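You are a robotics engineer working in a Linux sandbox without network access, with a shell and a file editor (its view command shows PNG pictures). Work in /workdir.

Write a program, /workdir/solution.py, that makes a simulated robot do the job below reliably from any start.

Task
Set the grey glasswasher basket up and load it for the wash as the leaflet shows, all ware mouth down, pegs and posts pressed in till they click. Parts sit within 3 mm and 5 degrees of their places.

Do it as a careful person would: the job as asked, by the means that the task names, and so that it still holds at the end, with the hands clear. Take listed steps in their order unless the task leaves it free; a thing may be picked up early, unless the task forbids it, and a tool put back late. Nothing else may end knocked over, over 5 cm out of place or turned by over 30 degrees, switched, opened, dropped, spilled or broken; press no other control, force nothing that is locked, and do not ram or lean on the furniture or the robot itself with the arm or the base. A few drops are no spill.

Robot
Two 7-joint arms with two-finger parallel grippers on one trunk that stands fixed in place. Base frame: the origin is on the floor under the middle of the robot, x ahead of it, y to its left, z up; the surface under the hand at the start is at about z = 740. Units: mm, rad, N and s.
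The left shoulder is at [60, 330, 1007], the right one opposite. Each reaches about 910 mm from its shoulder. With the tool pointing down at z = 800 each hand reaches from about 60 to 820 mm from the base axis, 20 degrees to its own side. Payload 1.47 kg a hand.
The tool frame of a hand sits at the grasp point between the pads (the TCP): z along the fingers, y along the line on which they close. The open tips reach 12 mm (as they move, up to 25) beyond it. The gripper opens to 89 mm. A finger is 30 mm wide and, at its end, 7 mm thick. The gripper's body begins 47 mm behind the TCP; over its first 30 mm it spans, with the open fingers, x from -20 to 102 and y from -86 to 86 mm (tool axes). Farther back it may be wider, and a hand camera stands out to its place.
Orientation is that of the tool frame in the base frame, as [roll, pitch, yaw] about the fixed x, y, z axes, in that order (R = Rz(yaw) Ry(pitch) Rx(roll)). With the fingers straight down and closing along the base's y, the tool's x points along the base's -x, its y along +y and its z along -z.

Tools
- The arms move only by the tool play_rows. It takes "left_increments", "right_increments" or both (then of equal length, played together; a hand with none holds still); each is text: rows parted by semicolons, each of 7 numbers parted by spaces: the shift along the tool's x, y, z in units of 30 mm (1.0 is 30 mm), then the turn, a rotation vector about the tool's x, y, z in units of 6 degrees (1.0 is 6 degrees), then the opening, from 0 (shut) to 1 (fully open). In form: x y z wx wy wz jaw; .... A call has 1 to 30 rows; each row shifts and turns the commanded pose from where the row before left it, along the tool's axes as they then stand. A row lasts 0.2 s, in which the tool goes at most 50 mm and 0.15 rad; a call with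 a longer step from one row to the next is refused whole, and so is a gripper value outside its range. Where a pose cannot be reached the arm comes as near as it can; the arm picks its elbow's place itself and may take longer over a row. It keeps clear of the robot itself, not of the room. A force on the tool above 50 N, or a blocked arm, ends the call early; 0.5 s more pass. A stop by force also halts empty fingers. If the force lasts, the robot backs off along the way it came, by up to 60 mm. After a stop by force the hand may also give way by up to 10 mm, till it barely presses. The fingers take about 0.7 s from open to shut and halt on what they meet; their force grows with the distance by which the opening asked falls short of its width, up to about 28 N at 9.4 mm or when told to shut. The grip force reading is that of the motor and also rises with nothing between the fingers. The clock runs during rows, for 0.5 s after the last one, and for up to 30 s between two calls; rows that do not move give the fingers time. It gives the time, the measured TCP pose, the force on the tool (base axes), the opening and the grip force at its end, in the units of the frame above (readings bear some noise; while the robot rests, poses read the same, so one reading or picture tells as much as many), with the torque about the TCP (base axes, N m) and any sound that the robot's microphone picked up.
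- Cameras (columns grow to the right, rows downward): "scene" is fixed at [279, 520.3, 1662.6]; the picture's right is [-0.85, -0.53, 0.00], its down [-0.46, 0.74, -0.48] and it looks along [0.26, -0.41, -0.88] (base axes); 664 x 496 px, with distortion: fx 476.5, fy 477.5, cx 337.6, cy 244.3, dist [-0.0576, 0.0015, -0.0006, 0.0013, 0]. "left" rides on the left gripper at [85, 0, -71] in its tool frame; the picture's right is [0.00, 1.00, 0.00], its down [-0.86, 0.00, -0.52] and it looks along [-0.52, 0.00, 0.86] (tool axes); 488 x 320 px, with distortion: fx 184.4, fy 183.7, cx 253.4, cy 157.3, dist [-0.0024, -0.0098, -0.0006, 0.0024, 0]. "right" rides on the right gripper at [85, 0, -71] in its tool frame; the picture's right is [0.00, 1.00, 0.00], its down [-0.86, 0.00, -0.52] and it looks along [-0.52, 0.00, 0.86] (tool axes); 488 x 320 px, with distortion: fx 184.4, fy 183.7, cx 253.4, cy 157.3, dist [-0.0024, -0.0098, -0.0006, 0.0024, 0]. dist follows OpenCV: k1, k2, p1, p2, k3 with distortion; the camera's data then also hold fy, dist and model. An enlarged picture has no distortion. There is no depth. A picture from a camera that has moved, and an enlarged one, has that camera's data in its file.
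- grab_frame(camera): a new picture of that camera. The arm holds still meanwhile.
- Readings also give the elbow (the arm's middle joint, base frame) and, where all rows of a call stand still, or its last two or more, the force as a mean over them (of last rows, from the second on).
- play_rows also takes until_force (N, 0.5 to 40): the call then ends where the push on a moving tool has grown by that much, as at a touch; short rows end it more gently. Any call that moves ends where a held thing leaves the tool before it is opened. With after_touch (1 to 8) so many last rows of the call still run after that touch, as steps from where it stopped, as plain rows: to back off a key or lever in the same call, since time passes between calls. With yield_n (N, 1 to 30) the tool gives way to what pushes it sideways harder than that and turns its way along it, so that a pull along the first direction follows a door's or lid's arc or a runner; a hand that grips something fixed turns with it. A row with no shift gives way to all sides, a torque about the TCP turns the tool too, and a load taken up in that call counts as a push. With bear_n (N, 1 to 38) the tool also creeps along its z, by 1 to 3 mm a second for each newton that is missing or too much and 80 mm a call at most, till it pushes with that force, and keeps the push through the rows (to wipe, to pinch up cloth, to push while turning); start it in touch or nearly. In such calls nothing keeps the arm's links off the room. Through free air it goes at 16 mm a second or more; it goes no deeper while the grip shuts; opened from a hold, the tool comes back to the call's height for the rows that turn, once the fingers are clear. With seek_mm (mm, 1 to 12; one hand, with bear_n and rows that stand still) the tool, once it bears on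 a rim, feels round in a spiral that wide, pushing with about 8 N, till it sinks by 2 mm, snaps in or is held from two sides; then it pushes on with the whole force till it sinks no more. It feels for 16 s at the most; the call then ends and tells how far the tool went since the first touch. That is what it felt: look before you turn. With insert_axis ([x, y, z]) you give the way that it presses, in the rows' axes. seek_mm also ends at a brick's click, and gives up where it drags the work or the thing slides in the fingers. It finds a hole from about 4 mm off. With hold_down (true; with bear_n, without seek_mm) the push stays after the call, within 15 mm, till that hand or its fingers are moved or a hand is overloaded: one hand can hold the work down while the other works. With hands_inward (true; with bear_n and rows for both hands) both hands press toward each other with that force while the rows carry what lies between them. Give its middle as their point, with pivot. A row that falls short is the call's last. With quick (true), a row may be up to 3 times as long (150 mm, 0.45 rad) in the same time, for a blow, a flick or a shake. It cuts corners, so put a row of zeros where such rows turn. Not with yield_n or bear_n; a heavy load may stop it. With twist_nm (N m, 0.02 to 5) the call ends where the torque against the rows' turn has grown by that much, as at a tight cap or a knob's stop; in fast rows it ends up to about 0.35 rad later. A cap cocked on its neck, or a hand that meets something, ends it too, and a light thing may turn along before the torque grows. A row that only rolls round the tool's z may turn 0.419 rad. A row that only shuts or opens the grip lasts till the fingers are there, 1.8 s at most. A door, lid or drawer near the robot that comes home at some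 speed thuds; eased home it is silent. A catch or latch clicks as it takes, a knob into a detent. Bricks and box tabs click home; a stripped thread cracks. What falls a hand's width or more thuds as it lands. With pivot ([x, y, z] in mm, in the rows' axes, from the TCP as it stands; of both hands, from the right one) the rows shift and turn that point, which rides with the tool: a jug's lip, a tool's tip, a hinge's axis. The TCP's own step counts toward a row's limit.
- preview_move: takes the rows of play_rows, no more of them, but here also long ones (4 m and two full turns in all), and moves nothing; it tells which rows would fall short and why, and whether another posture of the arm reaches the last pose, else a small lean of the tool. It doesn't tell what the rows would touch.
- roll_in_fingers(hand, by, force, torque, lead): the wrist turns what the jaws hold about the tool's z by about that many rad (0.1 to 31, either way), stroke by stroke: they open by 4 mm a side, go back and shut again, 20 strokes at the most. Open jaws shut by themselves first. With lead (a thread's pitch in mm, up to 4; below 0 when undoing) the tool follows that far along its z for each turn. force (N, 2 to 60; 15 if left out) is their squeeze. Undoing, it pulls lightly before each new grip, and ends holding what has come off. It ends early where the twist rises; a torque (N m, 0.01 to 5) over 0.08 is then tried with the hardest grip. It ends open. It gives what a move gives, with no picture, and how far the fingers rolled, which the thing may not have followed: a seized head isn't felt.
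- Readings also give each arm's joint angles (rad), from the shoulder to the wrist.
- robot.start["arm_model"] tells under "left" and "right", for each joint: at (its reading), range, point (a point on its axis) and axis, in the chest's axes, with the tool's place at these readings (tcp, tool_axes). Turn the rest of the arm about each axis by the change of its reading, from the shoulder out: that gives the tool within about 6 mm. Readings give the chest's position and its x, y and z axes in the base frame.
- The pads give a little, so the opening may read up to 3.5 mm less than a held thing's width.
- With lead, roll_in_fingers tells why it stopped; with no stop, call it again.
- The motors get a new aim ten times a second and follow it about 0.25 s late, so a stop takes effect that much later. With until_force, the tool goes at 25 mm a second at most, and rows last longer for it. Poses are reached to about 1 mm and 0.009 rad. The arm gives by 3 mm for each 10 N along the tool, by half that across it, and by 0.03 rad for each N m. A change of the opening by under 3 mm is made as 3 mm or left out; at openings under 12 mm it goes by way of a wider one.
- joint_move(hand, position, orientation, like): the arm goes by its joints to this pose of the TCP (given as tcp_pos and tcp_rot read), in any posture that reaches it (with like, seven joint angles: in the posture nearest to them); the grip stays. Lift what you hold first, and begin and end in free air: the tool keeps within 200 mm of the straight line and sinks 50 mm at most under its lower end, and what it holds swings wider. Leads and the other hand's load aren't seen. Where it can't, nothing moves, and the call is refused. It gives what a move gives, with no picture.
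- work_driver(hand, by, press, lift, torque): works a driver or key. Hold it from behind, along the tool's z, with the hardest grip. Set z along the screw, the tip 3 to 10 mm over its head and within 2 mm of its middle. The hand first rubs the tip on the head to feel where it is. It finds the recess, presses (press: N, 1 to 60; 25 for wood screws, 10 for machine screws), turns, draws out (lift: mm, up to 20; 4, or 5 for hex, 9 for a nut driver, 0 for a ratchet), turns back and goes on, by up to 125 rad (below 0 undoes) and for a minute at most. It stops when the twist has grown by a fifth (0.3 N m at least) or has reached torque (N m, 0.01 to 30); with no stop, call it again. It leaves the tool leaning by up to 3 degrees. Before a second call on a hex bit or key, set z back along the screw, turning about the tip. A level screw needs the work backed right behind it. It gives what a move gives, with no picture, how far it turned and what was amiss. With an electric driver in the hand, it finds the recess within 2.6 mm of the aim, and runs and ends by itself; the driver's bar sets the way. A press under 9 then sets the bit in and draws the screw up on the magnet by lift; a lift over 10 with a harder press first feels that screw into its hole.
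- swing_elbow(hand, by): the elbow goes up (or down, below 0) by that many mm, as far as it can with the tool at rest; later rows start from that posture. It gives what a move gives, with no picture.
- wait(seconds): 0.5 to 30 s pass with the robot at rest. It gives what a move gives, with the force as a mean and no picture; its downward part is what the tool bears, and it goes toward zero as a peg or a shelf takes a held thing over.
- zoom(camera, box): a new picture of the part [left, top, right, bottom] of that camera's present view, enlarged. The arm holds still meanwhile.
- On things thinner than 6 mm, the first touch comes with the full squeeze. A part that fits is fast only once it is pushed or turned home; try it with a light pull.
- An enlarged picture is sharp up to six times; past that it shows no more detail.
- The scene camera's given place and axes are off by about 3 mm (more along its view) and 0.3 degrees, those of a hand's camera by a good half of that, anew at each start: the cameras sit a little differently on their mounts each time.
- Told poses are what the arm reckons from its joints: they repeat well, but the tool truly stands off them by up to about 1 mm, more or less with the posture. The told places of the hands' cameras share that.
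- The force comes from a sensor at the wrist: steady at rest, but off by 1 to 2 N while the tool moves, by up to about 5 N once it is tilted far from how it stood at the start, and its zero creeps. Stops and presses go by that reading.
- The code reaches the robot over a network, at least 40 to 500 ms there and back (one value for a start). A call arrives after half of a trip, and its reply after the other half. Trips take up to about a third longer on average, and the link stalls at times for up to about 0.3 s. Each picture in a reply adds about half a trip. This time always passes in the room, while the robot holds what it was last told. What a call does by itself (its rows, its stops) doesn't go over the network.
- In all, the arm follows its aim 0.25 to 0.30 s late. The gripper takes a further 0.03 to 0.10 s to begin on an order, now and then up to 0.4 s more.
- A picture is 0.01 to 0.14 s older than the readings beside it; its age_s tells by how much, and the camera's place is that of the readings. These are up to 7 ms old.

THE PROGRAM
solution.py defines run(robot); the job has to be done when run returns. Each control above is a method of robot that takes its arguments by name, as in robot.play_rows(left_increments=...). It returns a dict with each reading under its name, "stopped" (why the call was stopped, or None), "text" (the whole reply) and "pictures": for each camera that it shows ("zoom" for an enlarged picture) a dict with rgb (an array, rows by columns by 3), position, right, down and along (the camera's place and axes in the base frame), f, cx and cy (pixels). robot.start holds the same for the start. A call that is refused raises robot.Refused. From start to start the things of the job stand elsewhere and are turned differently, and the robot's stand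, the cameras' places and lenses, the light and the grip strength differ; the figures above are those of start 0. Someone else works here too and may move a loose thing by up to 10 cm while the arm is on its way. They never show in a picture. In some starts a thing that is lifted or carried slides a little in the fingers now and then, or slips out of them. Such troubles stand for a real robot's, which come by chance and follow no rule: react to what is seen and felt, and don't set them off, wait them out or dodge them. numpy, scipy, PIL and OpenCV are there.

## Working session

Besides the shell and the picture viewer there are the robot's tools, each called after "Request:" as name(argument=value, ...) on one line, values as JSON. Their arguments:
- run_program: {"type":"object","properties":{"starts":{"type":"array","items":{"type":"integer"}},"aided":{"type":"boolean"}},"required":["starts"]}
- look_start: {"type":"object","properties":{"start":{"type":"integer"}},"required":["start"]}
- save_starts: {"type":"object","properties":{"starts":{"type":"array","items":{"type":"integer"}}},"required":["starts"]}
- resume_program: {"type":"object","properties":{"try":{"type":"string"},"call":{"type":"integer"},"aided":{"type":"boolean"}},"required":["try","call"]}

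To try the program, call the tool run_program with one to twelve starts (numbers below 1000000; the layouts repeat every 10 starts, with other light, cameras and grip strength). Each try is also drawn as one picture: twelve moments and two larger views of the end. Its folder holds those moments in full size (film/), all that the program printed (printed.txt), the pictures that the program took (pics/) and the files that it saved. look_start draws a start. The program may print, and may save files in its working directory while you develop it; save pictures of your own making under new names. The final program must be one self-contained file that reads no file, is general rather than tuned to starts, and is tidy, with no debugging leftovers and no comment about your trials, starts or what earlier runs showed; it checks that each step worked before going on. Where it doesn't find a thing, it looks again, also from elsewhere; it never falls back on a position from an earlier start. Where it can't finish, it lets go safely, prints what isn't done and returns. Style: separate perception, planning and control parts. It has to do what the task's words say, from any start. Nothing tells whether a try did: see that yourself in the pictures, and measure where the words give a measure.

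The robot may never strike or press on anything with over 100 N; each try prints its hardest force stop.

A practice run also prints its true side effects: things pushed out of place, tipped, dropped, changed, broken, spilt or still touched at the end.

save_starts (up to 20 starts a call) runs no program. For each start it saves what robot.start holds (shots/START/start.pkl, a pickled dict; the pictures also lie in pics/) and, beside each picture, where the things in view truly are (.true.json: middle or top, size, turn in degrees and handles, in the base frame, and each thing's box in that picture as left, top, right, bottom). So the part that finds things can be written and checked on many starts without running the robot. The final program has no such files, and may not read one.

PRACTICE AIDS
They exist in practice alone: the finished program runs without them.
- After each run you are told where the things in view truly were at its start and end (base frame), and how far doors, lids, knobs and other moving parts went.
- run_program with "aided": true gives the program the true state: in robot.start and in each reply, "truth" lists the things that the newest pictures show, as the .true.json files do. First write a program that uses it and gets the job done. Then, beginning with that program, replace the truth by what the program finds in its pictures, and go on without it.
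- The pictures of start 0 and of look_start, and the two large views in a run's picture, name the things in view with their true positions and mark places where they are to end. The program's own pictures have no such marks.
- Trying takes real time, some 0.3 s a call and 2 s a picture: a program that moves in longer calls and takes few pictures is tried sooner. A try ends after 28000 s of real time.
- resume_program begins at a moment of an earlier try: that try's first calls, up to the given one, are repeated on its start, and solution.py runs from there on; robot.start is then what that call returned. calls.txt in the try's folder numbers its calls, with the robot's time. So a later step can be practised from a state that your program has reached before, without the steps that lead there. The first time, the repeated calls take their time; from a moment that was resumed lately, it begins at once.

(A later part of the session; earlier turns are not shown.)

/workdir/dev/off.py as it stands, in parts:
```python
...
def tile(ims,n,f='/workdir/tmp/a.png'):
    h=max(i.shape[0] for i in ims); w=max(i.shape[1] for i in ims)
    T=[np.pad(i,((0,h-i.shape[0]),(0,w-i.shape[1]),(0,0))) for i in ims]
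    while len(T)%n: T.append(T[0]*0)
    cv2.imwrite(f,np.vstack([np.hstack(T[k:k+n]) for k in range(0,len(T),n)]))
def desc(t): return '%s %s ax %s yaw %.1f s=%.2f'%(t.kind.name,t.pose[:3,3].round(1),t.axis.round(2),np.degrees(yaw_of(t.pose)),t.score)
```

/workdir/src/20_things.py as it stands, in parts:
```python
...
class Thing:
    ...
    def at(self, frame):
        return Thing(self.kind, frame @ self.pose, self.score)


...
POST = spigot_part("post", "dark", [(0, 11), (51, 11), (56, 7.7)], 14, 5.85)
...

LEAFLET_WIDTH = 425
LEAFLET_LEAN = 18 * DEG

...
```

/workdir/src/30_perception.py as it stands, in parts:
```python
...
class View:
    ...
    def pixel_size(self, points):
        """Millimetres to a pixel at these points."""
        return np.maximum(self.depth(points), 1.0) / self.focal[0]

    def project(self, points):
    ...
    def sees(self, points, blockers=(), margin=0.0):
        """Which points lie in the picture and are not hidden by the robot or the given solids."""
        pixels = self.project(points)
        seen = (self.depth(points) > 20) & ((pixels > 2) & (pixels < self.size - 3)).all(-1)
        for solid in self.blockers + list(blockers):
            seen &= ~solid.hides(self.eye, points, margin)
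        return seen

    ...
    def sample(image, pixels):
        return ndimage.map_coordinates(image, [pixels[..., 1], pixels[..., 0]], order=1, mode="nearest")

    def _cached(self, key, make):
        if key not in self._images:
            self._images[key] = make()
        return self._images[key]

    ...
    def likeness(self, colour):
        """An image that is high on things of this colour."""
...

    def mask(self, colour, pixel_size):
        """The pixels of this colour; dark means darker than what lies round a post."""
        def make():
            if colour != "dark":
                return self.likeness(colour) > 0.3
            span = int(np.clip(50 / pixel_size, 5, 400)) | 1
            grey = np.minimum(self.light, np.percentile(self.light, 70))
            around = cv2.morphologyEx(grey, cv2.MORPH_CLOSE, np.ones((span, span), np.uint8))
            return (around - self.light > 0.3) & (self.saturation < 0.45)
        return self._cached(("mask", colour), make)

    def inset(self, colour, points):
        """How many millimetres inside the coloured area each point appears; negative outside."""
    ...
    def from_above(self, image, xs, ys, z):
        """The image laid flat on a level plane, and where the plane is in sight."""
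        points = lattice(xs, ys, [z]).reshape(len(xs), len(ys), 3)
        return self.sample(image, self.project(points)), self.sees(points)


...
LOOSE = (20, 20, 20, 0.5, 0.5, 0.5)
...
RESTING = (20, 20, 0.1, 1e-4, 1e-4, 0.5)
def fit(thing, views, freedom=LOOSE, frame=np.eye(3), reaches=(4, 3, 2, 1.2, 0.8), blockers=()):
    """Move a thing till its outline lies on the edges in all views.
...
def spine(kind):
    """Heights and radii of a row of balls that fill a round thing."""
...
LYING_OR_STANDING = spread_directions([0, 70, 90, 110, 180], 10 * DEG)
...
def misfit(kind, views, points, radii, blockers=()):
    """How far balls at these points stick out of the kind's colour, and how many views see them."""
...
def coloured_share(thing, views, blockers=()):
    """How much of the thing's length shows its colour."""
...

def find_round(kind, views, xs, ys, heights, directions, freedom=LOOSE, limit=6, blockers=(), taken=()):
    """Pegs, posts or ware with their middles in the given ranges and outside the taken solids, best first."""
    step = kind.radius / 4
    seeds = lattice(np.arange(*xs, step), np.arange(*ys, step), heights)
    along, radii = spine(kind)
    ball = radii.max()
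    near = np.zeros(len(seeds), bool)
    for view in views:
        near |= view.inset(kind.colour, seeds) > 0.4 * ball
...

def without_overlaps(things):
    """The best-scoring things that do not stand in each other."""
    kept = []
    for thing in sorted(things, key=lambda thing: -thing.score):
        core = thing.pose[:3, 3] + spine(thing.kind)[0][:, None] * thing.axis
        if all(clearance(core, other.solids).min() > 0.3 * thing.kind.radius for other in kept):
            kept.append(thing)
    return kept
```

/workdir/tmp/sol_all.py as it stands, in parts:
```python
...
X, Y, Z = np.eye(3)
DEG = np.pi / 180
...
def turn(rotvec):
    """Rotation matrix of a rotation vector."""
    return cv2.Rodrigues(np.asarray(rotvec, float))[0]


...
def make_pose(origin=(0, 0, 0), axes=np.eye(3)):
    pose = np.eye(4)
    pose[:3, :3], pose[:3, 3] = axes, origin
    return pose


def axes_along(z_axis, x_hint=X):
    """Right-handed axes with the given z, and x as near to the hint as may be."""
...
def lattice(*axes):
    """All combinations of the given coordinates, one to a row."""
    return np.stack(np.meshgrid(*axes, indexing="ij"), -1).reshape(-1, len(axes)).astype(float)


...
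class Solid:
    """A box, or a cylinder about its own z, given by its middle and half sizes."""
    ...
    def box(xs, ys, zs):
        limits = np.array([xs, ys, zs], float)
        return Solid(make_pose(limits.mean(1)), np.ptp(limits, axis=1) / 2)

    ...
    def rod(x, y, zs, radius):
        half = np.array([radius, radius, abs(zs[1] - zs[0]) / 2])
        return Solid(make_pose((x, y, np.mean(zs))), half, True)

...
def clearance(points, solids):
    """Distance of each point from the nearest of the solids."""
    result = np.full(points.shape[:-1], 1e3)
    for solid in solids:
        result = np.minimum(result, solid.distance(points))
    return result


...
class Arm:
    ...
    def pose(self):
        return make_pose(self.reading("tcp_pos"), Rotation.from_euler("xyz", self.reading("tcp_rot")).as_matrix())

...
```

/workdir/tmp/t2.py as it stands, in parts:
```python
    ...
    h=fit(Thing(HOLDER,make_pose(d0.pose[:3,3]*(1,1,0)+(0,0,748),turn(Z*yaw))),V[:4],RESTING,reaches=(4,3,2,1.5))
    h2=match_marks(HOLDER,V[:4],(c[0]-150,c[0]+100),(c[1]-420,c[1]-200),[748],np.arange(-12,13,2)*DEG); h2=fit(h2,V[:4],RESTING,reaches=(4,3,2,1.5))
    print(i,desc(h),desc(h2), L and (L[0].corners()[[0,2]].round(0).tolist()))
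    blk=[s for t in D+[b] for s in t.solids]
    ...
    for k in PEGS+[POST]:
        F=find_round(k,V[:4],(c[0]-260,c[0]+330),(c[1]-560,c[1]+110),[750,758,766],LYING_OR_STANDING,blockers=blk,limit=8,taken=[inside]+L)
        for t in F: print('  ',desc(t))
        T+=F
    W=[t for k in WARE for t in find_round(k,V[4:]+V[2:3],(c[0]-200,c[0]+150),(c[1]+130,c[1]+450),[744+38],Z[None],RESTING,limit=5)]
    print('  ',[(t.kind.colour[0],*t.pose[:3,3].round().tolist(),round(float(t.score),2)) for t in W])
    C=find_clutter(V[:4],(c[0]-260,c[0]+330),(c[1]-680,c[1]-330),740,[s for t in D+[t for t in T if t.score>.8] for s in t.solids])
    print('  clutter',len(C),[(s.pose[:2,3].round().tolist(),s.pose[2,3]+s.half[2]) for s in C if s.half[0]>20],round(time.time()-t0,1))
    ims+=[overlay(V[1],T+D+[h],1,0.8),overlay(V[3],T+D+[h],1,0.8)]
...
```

```bash
cd /workdir && python - <<'E'
s=open('src/30_perception.py').read()
a=s.index("def find_round("); b=s.index("def without_overlaps(")
new='''def blob_strength(views, colour, width, points, blockers=()):
    """How plainly the views agree on a patch of this colour and width at the points, and how many see them."""
    strengths = np.full((len(views), len(points)), np.inf)
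    for strength, view in zip(strengths, views):
        seen = view.sees(points, blockers)
        if seen.any():
            image = view.blobs(colour, width / np.median(view.pixel_size(points[seen])))
            strength[seen] = view.sample(image, view.project(points[seen]))
    count = np.isfinite(strengths).sum(0)
    weakest = np.sort(strengths, 0)[:2]
    weakest = np.where(np.isfinite(weakest), weakest, 0).mean(0)
    return np.where(count > 0, weakest, 0), count


def find_round(kind, views, xs, ys, heights, directions, freedom=LOOSE, tries=8, blockers=(), taken=()):
    """Pegs, posts or ware with their middles in the given ranges and outside the taken solids, best first."""
    step = kind.radius / 4
    seeds = lattice(np.arange(*xs, step), np.arange(*ys, step), heights)
    seeds = seeds[np.any([view.inset(kind.colour, seeds) > 0.3 * kind.radius for view in views], 0)]
    seeds = seeds[clearance(seeds, taken) > 0.3 * kind.radius]
    if not len(seeds):
        return []
    along, radii = spine(kind)
    strength = blob_strength(views, kind.colour, 2 * kind.radius, seeds, blockers)[0]
    strength *= np.clip(1 - 2 * misfit(kind, views, seeds, radii.max(), blockers)[0], 0, 1)
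    seeds = seeds[np.argsort(-strength)[:(strength > 0.08).sum()]]
    slides = kind.height / 2 + np.linspace(-1, 1, 11) * (kind.height / 2 - 0.6 * kind.radius)
    reaches = np.array([4, 3, 2, 1.2, 0.8]) * (kind.radius / 10) ** 0.6
    found = []
    for _ in range(tries):
        if not len(seeds):
            break
        gaps = np.linalg.norm(seeds[:, :2] - seeds[0, :2], axis=1)
        nearby = seeds[gaps < 2.5 * step][:8]
        origins = (nearby[:, None, None] - slides[:, None, None] * directions).reshape(-1, 3)
        axes = np.tile(directions, (len(nearby) * len(slides), 1))
        middles = origins[:, 2] + axes[:, 2] * kind.height / 2
        keep = (middles > min(heights) - 2) & (middles < max(heights) + 2)
        origins, axes = origins[keep], axes[keep]
        costs = misfit(kind, views, origins[:, None] + along[:, None] * axes[:, None], radii, blockers)[0].mean(1)
        trials = []
        while len(trials) < 4 and costs.min() < 0.2:
            k = costs.argmin()
            trials.append(fit(Thing(kind, make_pose(origins[k], axes_along(axes[k]))), views, freedom,
                              reaches=reaches, blockers=blockers))
            trials[-1].score *= coloured_share(trials[-1], views, blockers)
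            costs[(axes @ axes[k] > 0.85) & (np.linalg.norm(origins - origins[k], axis=1) < kind.radius)] = np.inf
        best = max(trials, key=lambda thing: thing.score, default=None)
        spent = gaps < kind.radius
        if best is not None and best.score > 0.4:
            spent |= clearance(seeds, best.solids) < 0.3 * kind.radius
            found.append(best)
        seeds = seeds[~spent]
    return without_overlaps(found)


def find_leaflet(views, xs, ys, table):
    """The leaflet as a leaning slab, from the bright edge along its foot."""
    xs, ys = np.arange(*xs, 3.0), np.arange(*ys, 3.0)
    total, count = 0, 0
    for view in views:
        flat, seen = view.from_above(view.light, xs, ys, table)
        seen = seen[:-4] & seen[4:]
        total, count = total + seen * (flat[4:] - flat[:-4] > 0.3), count + seen
    cells = np.argwhere(total > 0.6 * count)
    points = np.column_stack([xs[cells[:, 0]] + 6, ys[cells[:, 1]], np.full(len(cells), table)])
    best = (200, None)
    for yaw in np.arange(-25, 25.1, 1.0) * DEG:
        local = points @ turn(Z * yaw)
        counts, edges = np.histogram(local[:, 0], np.arange(0, 1500, 3))
        counts = np.convolve(counts, np.ones(3), "same")
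        if counts.max() > best[0]:
            ahead = edges[counts.argmax()] + 1.5
            aside = np.sort(local[np.abs(local[:, 0] - ahead) < 5, 1])
            dense = aside[:-40][aside[40:] - aside[:-40] < 60]
            if len(dense):
                best = (counts.max(), make_pose(turn(Z * yaw) @ (ahead, dense[0], table), turn(Z * yaw)))
    if best[1] is None:
        return []
    return [Solid.box((-3, 60), (-8, 600), (0, 310)).at(best[1] @ make_pose(axes=turn(Y * LEAFLET_LEAN)))]


def find_clutter(views, xs, ys, table):
    """Pillars under the red and blue things beside the work: hose plugs, and canisters with their caps."""
    points = lattice(np.arange(*xs, 6.0), np.arange(*ys, 6.0), table + np.arange(8, 150, 8.0))
    pillars = []
    for colour in ("red", "blue"):
        spots = points
        for view in views:
            spots = spots[~view.sees(spots) | (view.inset(colour, spots) > 2)]
        strength, count = blob_strength(views, colour, 18, spots)
        spots = spots[(strength > 0.3) & (count >= 3)]
        while len(spots):
            x, y, top = spots[spots[:, 2].argmax()]
            radius = 48 if top > table + 70 else 10
            pillars.append(Solid.rod(x, y, (table, top), radius))
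            spots = spots[np.hypot(spots[:, 0] - x, spots[:, 1] - y) > radius]
    return pillars


'''
s=s[:a]+new+s[b:]
s=s.replace('''    def mask(self, colour, pixel_size):''','''    def blobs(self, colour, width):
        """An image that is high on patches of this colour that are about so many pixels wide."""
        narrow, wide = (int(np.clip(share * width, 3, 400)) | 1 for share in (0.45, 2.4))

        def make():
            image = self.likeness(colour)
            if colour == "dark":
                image = np.maximum(image, np.percentile(image, 30)) - np.maximum(self.saturation - 0.3, 0) * 2
            image = cv2.morphologyEx(image.astype(np.float32), cv2.MORPH_OPEN, np.ones((narrow, narrow), np.uint8))
            return cv2.morphologyEx(image, cv2.MORPH_TOPHAT, np.ones((wide, wide), np.uint8))
        return self._cached(("blobs", colour, wide), make)

    def mask(self, colour, pixel_size):''')
open('src/30_perception.py','w').write(s)
s=open('src/20_things.py').read()
s=s.replace('LEAFLET_WIDTH = 425\n','')
open('src/20_things.py','w').write(s)
s=open('tmp/t2.py').read()
s=s.replace("[750,758,766],LYING_OR_STANDING,blockers=blk,limit=8","[750,757,764,776] if k is POST else [749,757,765],LYING_OR_STANDING,blockers=blk,tries=14 if k is POST else 4")
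s=s.replace("[744+38],Z[None],RESTING,limit=5","[744+k.height/2],Z[None],RESTING,tries=6")
s=s.replace("(c[1]-680,c[1]-330),740,[s for t in D+[t for t in T if t.score>.8] for s in t.solids])","(c[1]-680,c[1]-460),740)")
s=s.replace("    h2=match","    h2=h#match").replace("print(i,desc(h),desc(h2), L","print(i, L").replace("s.pose[2,3]+s.half[2])","float(s.pose[2,3]+s.half[2]))")
open('tmp/t2.py','w').write(s)
E
export OMP_NUM_THREADS=1; (python tmp/t2.py 0 2 3 4 > tmp/o1.txt &  python tmp/t2.py 5 6 7 8 9 > tmp/o2.txt; wait); cat tmp/o1.txt tmp/o2.txt | sed 's/yaw [-0-9.]* s=/s=/; s/\.0,/,/g' | grep -v " peg .*s=0.[89]" | grep -v "peg .*s=1"
```

```text
0 [[773, -93, 741.0], [837, 512, 741.0]]
   post [ 438.6 -138.   758. ] ax [ 0.98 -0.18 -0.01] s=0.96
   post [361.9 -35.3 745.2] ax [ 0.55  0.83 -0.01] s=0.75
   post [ 830.2 -213.   734.8] ax [-0.56 -0.73  0.4 ] s=0.74
   post [ 627.8 -171.1  756. ] ax [-0.01 -1.    0.05] s=0.73
   post [ 578.1 -227.9  764. ] ax [ 0.03 -1.   -0.07] s=0.68
   post [641.1  27.8 744.8] ax [ 0.43 -0.9  -0.09] s=0.63
   post [577.7 -85.4 758.3] ax [-0.02 -1.    0.07] s=0.60
   post [429.4  21.  739. ] ax [ 0.52 -0.84  0.17] s=0.58
   [('r', 664, 304, 744, 0.87), ('r', 468, 390, 744, 0.7), ('r', 569, 468, 744, 0.62), ('g', 565, 307, 744, 0.8), ('g', 666, 384, 744, 0.68), ('o', 668, 465, 744, 0.72), ('o', 567, 387, 744, 0.62), ('o', 466, 308, 744, 0.5)]
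  clutter 13 [([646, -412.0], 884.0)] 28.4
2 [[716, -147, 741.0], [780, 458, 741.0]]
   post [ 753.8 -392.3  752.7] ax [0.95 0.3  0.  ] s=0.99
   post [ 464.4 -275.1  761.8] ax [-0.59 -0.81 -0.02] s=0.92
   post [ 542.3 -508.7  753.1] ax [0.59 0.81 0.01] s=0.86
   post [ 746.1 -315.5  752.2] ax [-0.54 -0.84 -0.  ] s=0.81
   post [ 640.3 -343.8  760. ] ax [ 0.06  0.98 -0.18] s=0.68
   post [ 590.5 -428.   744.8] ax [-0.08  0.98 -0.16] s=0.59
   post [ 592.6 -409.5  764.4] ax [-0.06  1.   -0.06] s=0.58
   post [ 590.1 -305.2  760.3] ax [0.03 1.   0.02] s=0.55
   post [ 539.2 -374.6  745.5] ax [ 0.04 -0.98  0.2 ] s=0.51
   [('r', 622, 139, 744, 0.61), ('r', 523, 300, 744, 0.5), ('g', 622, 220, 744, 0.64), ('g', 523, 139, 744, 0.58), ('g', 424, 300, 744, 0.52), ('o', 425, 140, 744, 0.85), ('o', 523, 220, 744, 0.62), ('o', 622, 300, 744, 0.53)]
  clutter 4 [] 28.8
3 [[857, -127, 741.0], [730, 467, 741.0]]
   post [ 506.  -160.5  762.9] ax [-0.45 -0.89 -0.02] s=0.94
   post [ 509.8 -478.1  756.1] ax [-0.58  0.82  0.02] s=0.93
   post [ 783.1 -331.4  756.7] ax [0.99 0.14 0.  ] s=0.93
   post [ 419.6 -164.6  754.6] ax [0.73 0.68 0.06] s=0.82
   post [ 644.  -317.   758.6] ax [-0.04  1.    0.05] s=0.68
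   post [ 592.9 -265.   758.9] ax [-0.03 -0.99  0.1 ] s=0.61
   post [ 590.1 -188.5  751.3] ax [-0.02 -1.   -0.04] s=0.60
   post [ 592.2 -383.3  747.1] ax [-0.09  0.99 -0.13] s=0.54
   [('r', 679, 209, 744, 0.81), ('r', 575, 366, 744, 0.57), ('r', 479, 282, 744, 0.51), ('g', 581, 205, 744, 0.75), ('g', 677, 289, 744, 0.7), ('g', 476, 363, 744, 0.61), ('o', 482, 201, 744, 0.75), ('o', 674, 370, 744, 0.66), ('o', 578, 285, 744, 0.6)]
  clutter 8 [] 28.3
4 [[836, -177, 741.0], [783, 428, 741.0]]
   red peg [ 457.4 -498.2  758.4] ax [-0.05 -0.86 -0.5 ] s=0.75
   post [ 427.6 -326.4  760.7] ax [ 0.79 -0.61 -0.02] s=0.97
   post [ 550.6 -255.3  761.1] ax [-0.   -1.   -0.01] s=0.92
   post [761.9 -15.8 753.4] ax [0.88 0.47 0.  ] s=0.89
   post [ 636.  -239.6  758.4] ax [ 0.02 -1.    0.04] s=0.69
   post [ 707.7 -108.5  736.9] ax [-0.99 -0.1   0.12] s=0.62
   post [ 581.9 -175.1  737.5] ax [ 0.05 -0.85  0.52] s=0.52
   post [ 511.4 -113.   708.1] ax [-0.15 -0.01  0.99] s=0.46
   post [ 693.8 -113.5  773.4] ax [ 0.75 -0.5  -0.44] s=0.43
   [('r', 673, 194, 744, 0.71), ('r', 479, 286, 744, 0.58), ('r', 583, 360, 744, 0.55), ('g', 678, 275, 744, 0.62), ('g', 574, 199, 744, 0.58), ('g', 484, 365, 744, 0.55), ('o', 578, 280, 744, 0.63), ('o', 683, 354, 744, 0.61), ('o', 476, 202, 744, 0.57)]
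  clutter 13 [] 31.5
5 [[886, -25, 741.0], [791, 575, 741.0]]
   red peg [ 506.8 -360.8  739.1] ax [ 0.   -0.04  1.  ] s=0.79
   post [ 855.9 -106.1  751.6] ax [ 0.92  0.4  -0.01] s=0.99
   post [540.5 -61.3 762.4] ax [-0.09  0.96 -0.27] s=0.90
   post [ 459.4 -105.8  750.3] ax [ 0.09  1.   -0.01] s=0.88
   post [494.4 125.8 771. ] ax [-0.36  0.8  -0.48] s=0.71
   post [514.6 114.8 749.7] ax [-0.69  0.69 -0.22] s=0.66
   post [ 648.5 -124.7  758. ] ax [ 0.11  0.99 -0.12] s=0.64
   post [ 644.  -185.3  756.8] ax [-0.1  -0.99  0.03] s=0.61
   post [746.9  32.3 742.7] ax [ 0.63  0.72 -0.28] s=0.60
   post [544.5  69.3 748.5] ax [ 0.22 -0.95  0.23] s=0.49
   [('r', 743, 334, 744, 0.7), ('r', 647, 493, 744, 0.69), ('r', 549, 414, 744, 0.63), ('g', 647, 334, 744, 0.83), ('g', 550, 493, 744, 0.59), ('g', 741, 412, 744, 0.45), ('o', 549, 335, 744, 0.63)]
  clutter 21 [([715, -463.0], 820.0), ([715, -367.0], 820.0)] 26.6
6 [[739, -125, 741.0], [781, 482, 741.0]]
   red peg [ 354.3 -461.6  740.5] ax [ 0.08 -0.16  0.98] s=0.76
   post [ 295.2 -222.4  741.8] ax [0.97 0.14 0.18] s=1.00
   post [324.8 159.9 742.1] ax [ 0.69 -0.72 -0.01] s=0.97
   post [ 328.6 -348.7  773.1] ax [-0.71  0.68  0.15] s=0.65
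   post [390.7 -26.5 749.7] ax [ 0.18 -0.95  0.24] s=0.64
   post [ 596.4 -319.9  753.9] ax [-0.09  0.99  0.15] s=0.62
   post [ 305.4 -151.2  781.4] ax [-0.76  0.44 -0.48] s=0.62
   post [581.6 -48.7 739.8] ax [ 0.83 -0.53  0.16] s=0.56
   post [ 543.3 -330.8  749.5] ax [-0.04  0.99  0.13] s=0.55
   [('r', 578, 245, 744, 0.74), ('r', 381, 321, 744, 0.58), ('r', 476, 403, 744, 0.55), ('g', 380, 401, 744, 0.7), ('g', 479, 243, 744, 0.7), ('g', 577, 325, 744, 0.63), ('o', 478, 322, 744, 0.53), ('o', 576, 404, 744, 0.49)]
  clutter 8 [([599, -467.0], 860.0)] 26.5
7 [[852, -262, 741.0], [863, 346, 741.0]]
   post [ 528.  -334.   758.5] ax [-0.89 -0.45  0.01] s=0.93
   post [752.4 -80.  752.5] ax [ 0.89 -0.46 -0.01] s=0.86
   post [ 396.4 -157.8  750.9] ax [ 0.92 -0.36  0.17] s=0.82
   post [ 431.9 -319.5  752.9] ax [-0.9  -0.43 -0.08] s=0.80
   post [ 590.9 -340.4  741.8] ax [-0.04 -1.   -0.05] s=0.62
   post [ 643.4 -248.3  756.6] ax [-0.01 -1.   -0.  ] s=0.60
   post [ 676.3 -110.8  744.2] ax [ 0.97 -0.2   0.15] s=0.59
   post [ 642.9 -329.1  757.6] ax [-0.04 -0.99 -0.13] s=0.57
   post [ 592.1 -297.9  763.2] ax [-0.01  1.    0.  ] s=0.57
   [('r', 665, 191, 744, 0.76), ('r', 568, 353, 744, 0.61), ('g', 666, 271, 744, 0.72), ('g', 567, 192, 744, 0.72), ('g', 470, 352, 744, 0.59), ('o', 568, 271, 744, 0.71), ('o', 468, 192, 744, 0.7), ('o', 667, 352, 744, 0.65)]
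  clutter 10 [] 31.1
8 [[785, 56, 741.0], [785, 664, 741.0]]
   red peg [ 455.5 -358.8  739.7] ax [ 0.1  -0.12  0.99] s=0.76
   red peg [ 526.2 -121.8  758.8] ax [1.   0.02 0.02] s=0.72
   post [ 402.3 -107.   752.9] ax [0.93 0.31 0.2 ] s=0.91
   post [441.9  33.9 752.6] ax [-0.47 -0.88  0.04] s=0.90
   post [747.9   7.5 753.2] ax [ 0.93  0.36 -0.02] s=0.86
   post [501.9  34.9 739.1] ax [ 0.01 -0.18  0.98] s=0.55
   post [ 592.4 -105.1  748.3] ax [-0.07 -0.98  0.2 ] s=0.49
   [('r', 589, 517, 744, 0.85), ('r', 693, 361, 744, 0.72), ('r', 493, 435, 744, 0.66), ('g', 492, 514, 744, 0.72), ('g', 596, 359, 744, 0.57), ('g', 689, 441, 744, 0.5), ('o', 688, 519, 744, 0.74), ('o', 496, 356, 744, 0.64)]
  clutter 18 [([687, -460.0], 860.0), ([687, -382.0], 860.0)] 27.3
9 [[791, -321, 741.0], [802, 287, 741.0]]
   red peg [ 407.5 -499.9  763.1] ax [-0.09 -0.87 -0.49] s=0.78
   post [366.5 -25.7 755.8] ax [ 0.98  0.18 -0.01] s=0.90
   post [ 509.2 -326.2  818.9] ax [-0.01 -0.   -1.  ] s=0.88
   post [385.9  20.3 785.5] ax [-0.73  0.62 -0.29] s=0.72
   post [ 615.1 -255.6  763.3] ax [ 0.09 -1.   -0.01] s=0.67
   post [396.4  33.8 775.5] ax [-0.75  0.52 -0.41] s=0.66
   post [736.4 -76.4 754.2] ax [-0.91  0.33 -0.24] s=0.65
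   post [ 630.2 -379.6  750.3] ax [-0.17  0.98 -0.1 ] s=0.57
   post [ 484.  -110.5  743.5] ax [-0.96 -0.2   0.18] s=0.54
   post [ 575.7 -337.3  761.3] ax [ 0.08 -0.99 -0.06] s=0.52
   [('r', 652, 203, 744, 0.68), ('r', 544, 359, 744, 0.41), ('g', 647, 283, 744, 0.61), ('g', 554, 199, 744, 0.54), ('g', 446, 351, 744, 0.49), ('o', 456, 191, 744, 0.74), ('o', 549, 276, 744, 0.58), ('o', 642, 363, 744, 0.5)]
  clutter 6 [] 27.7
```

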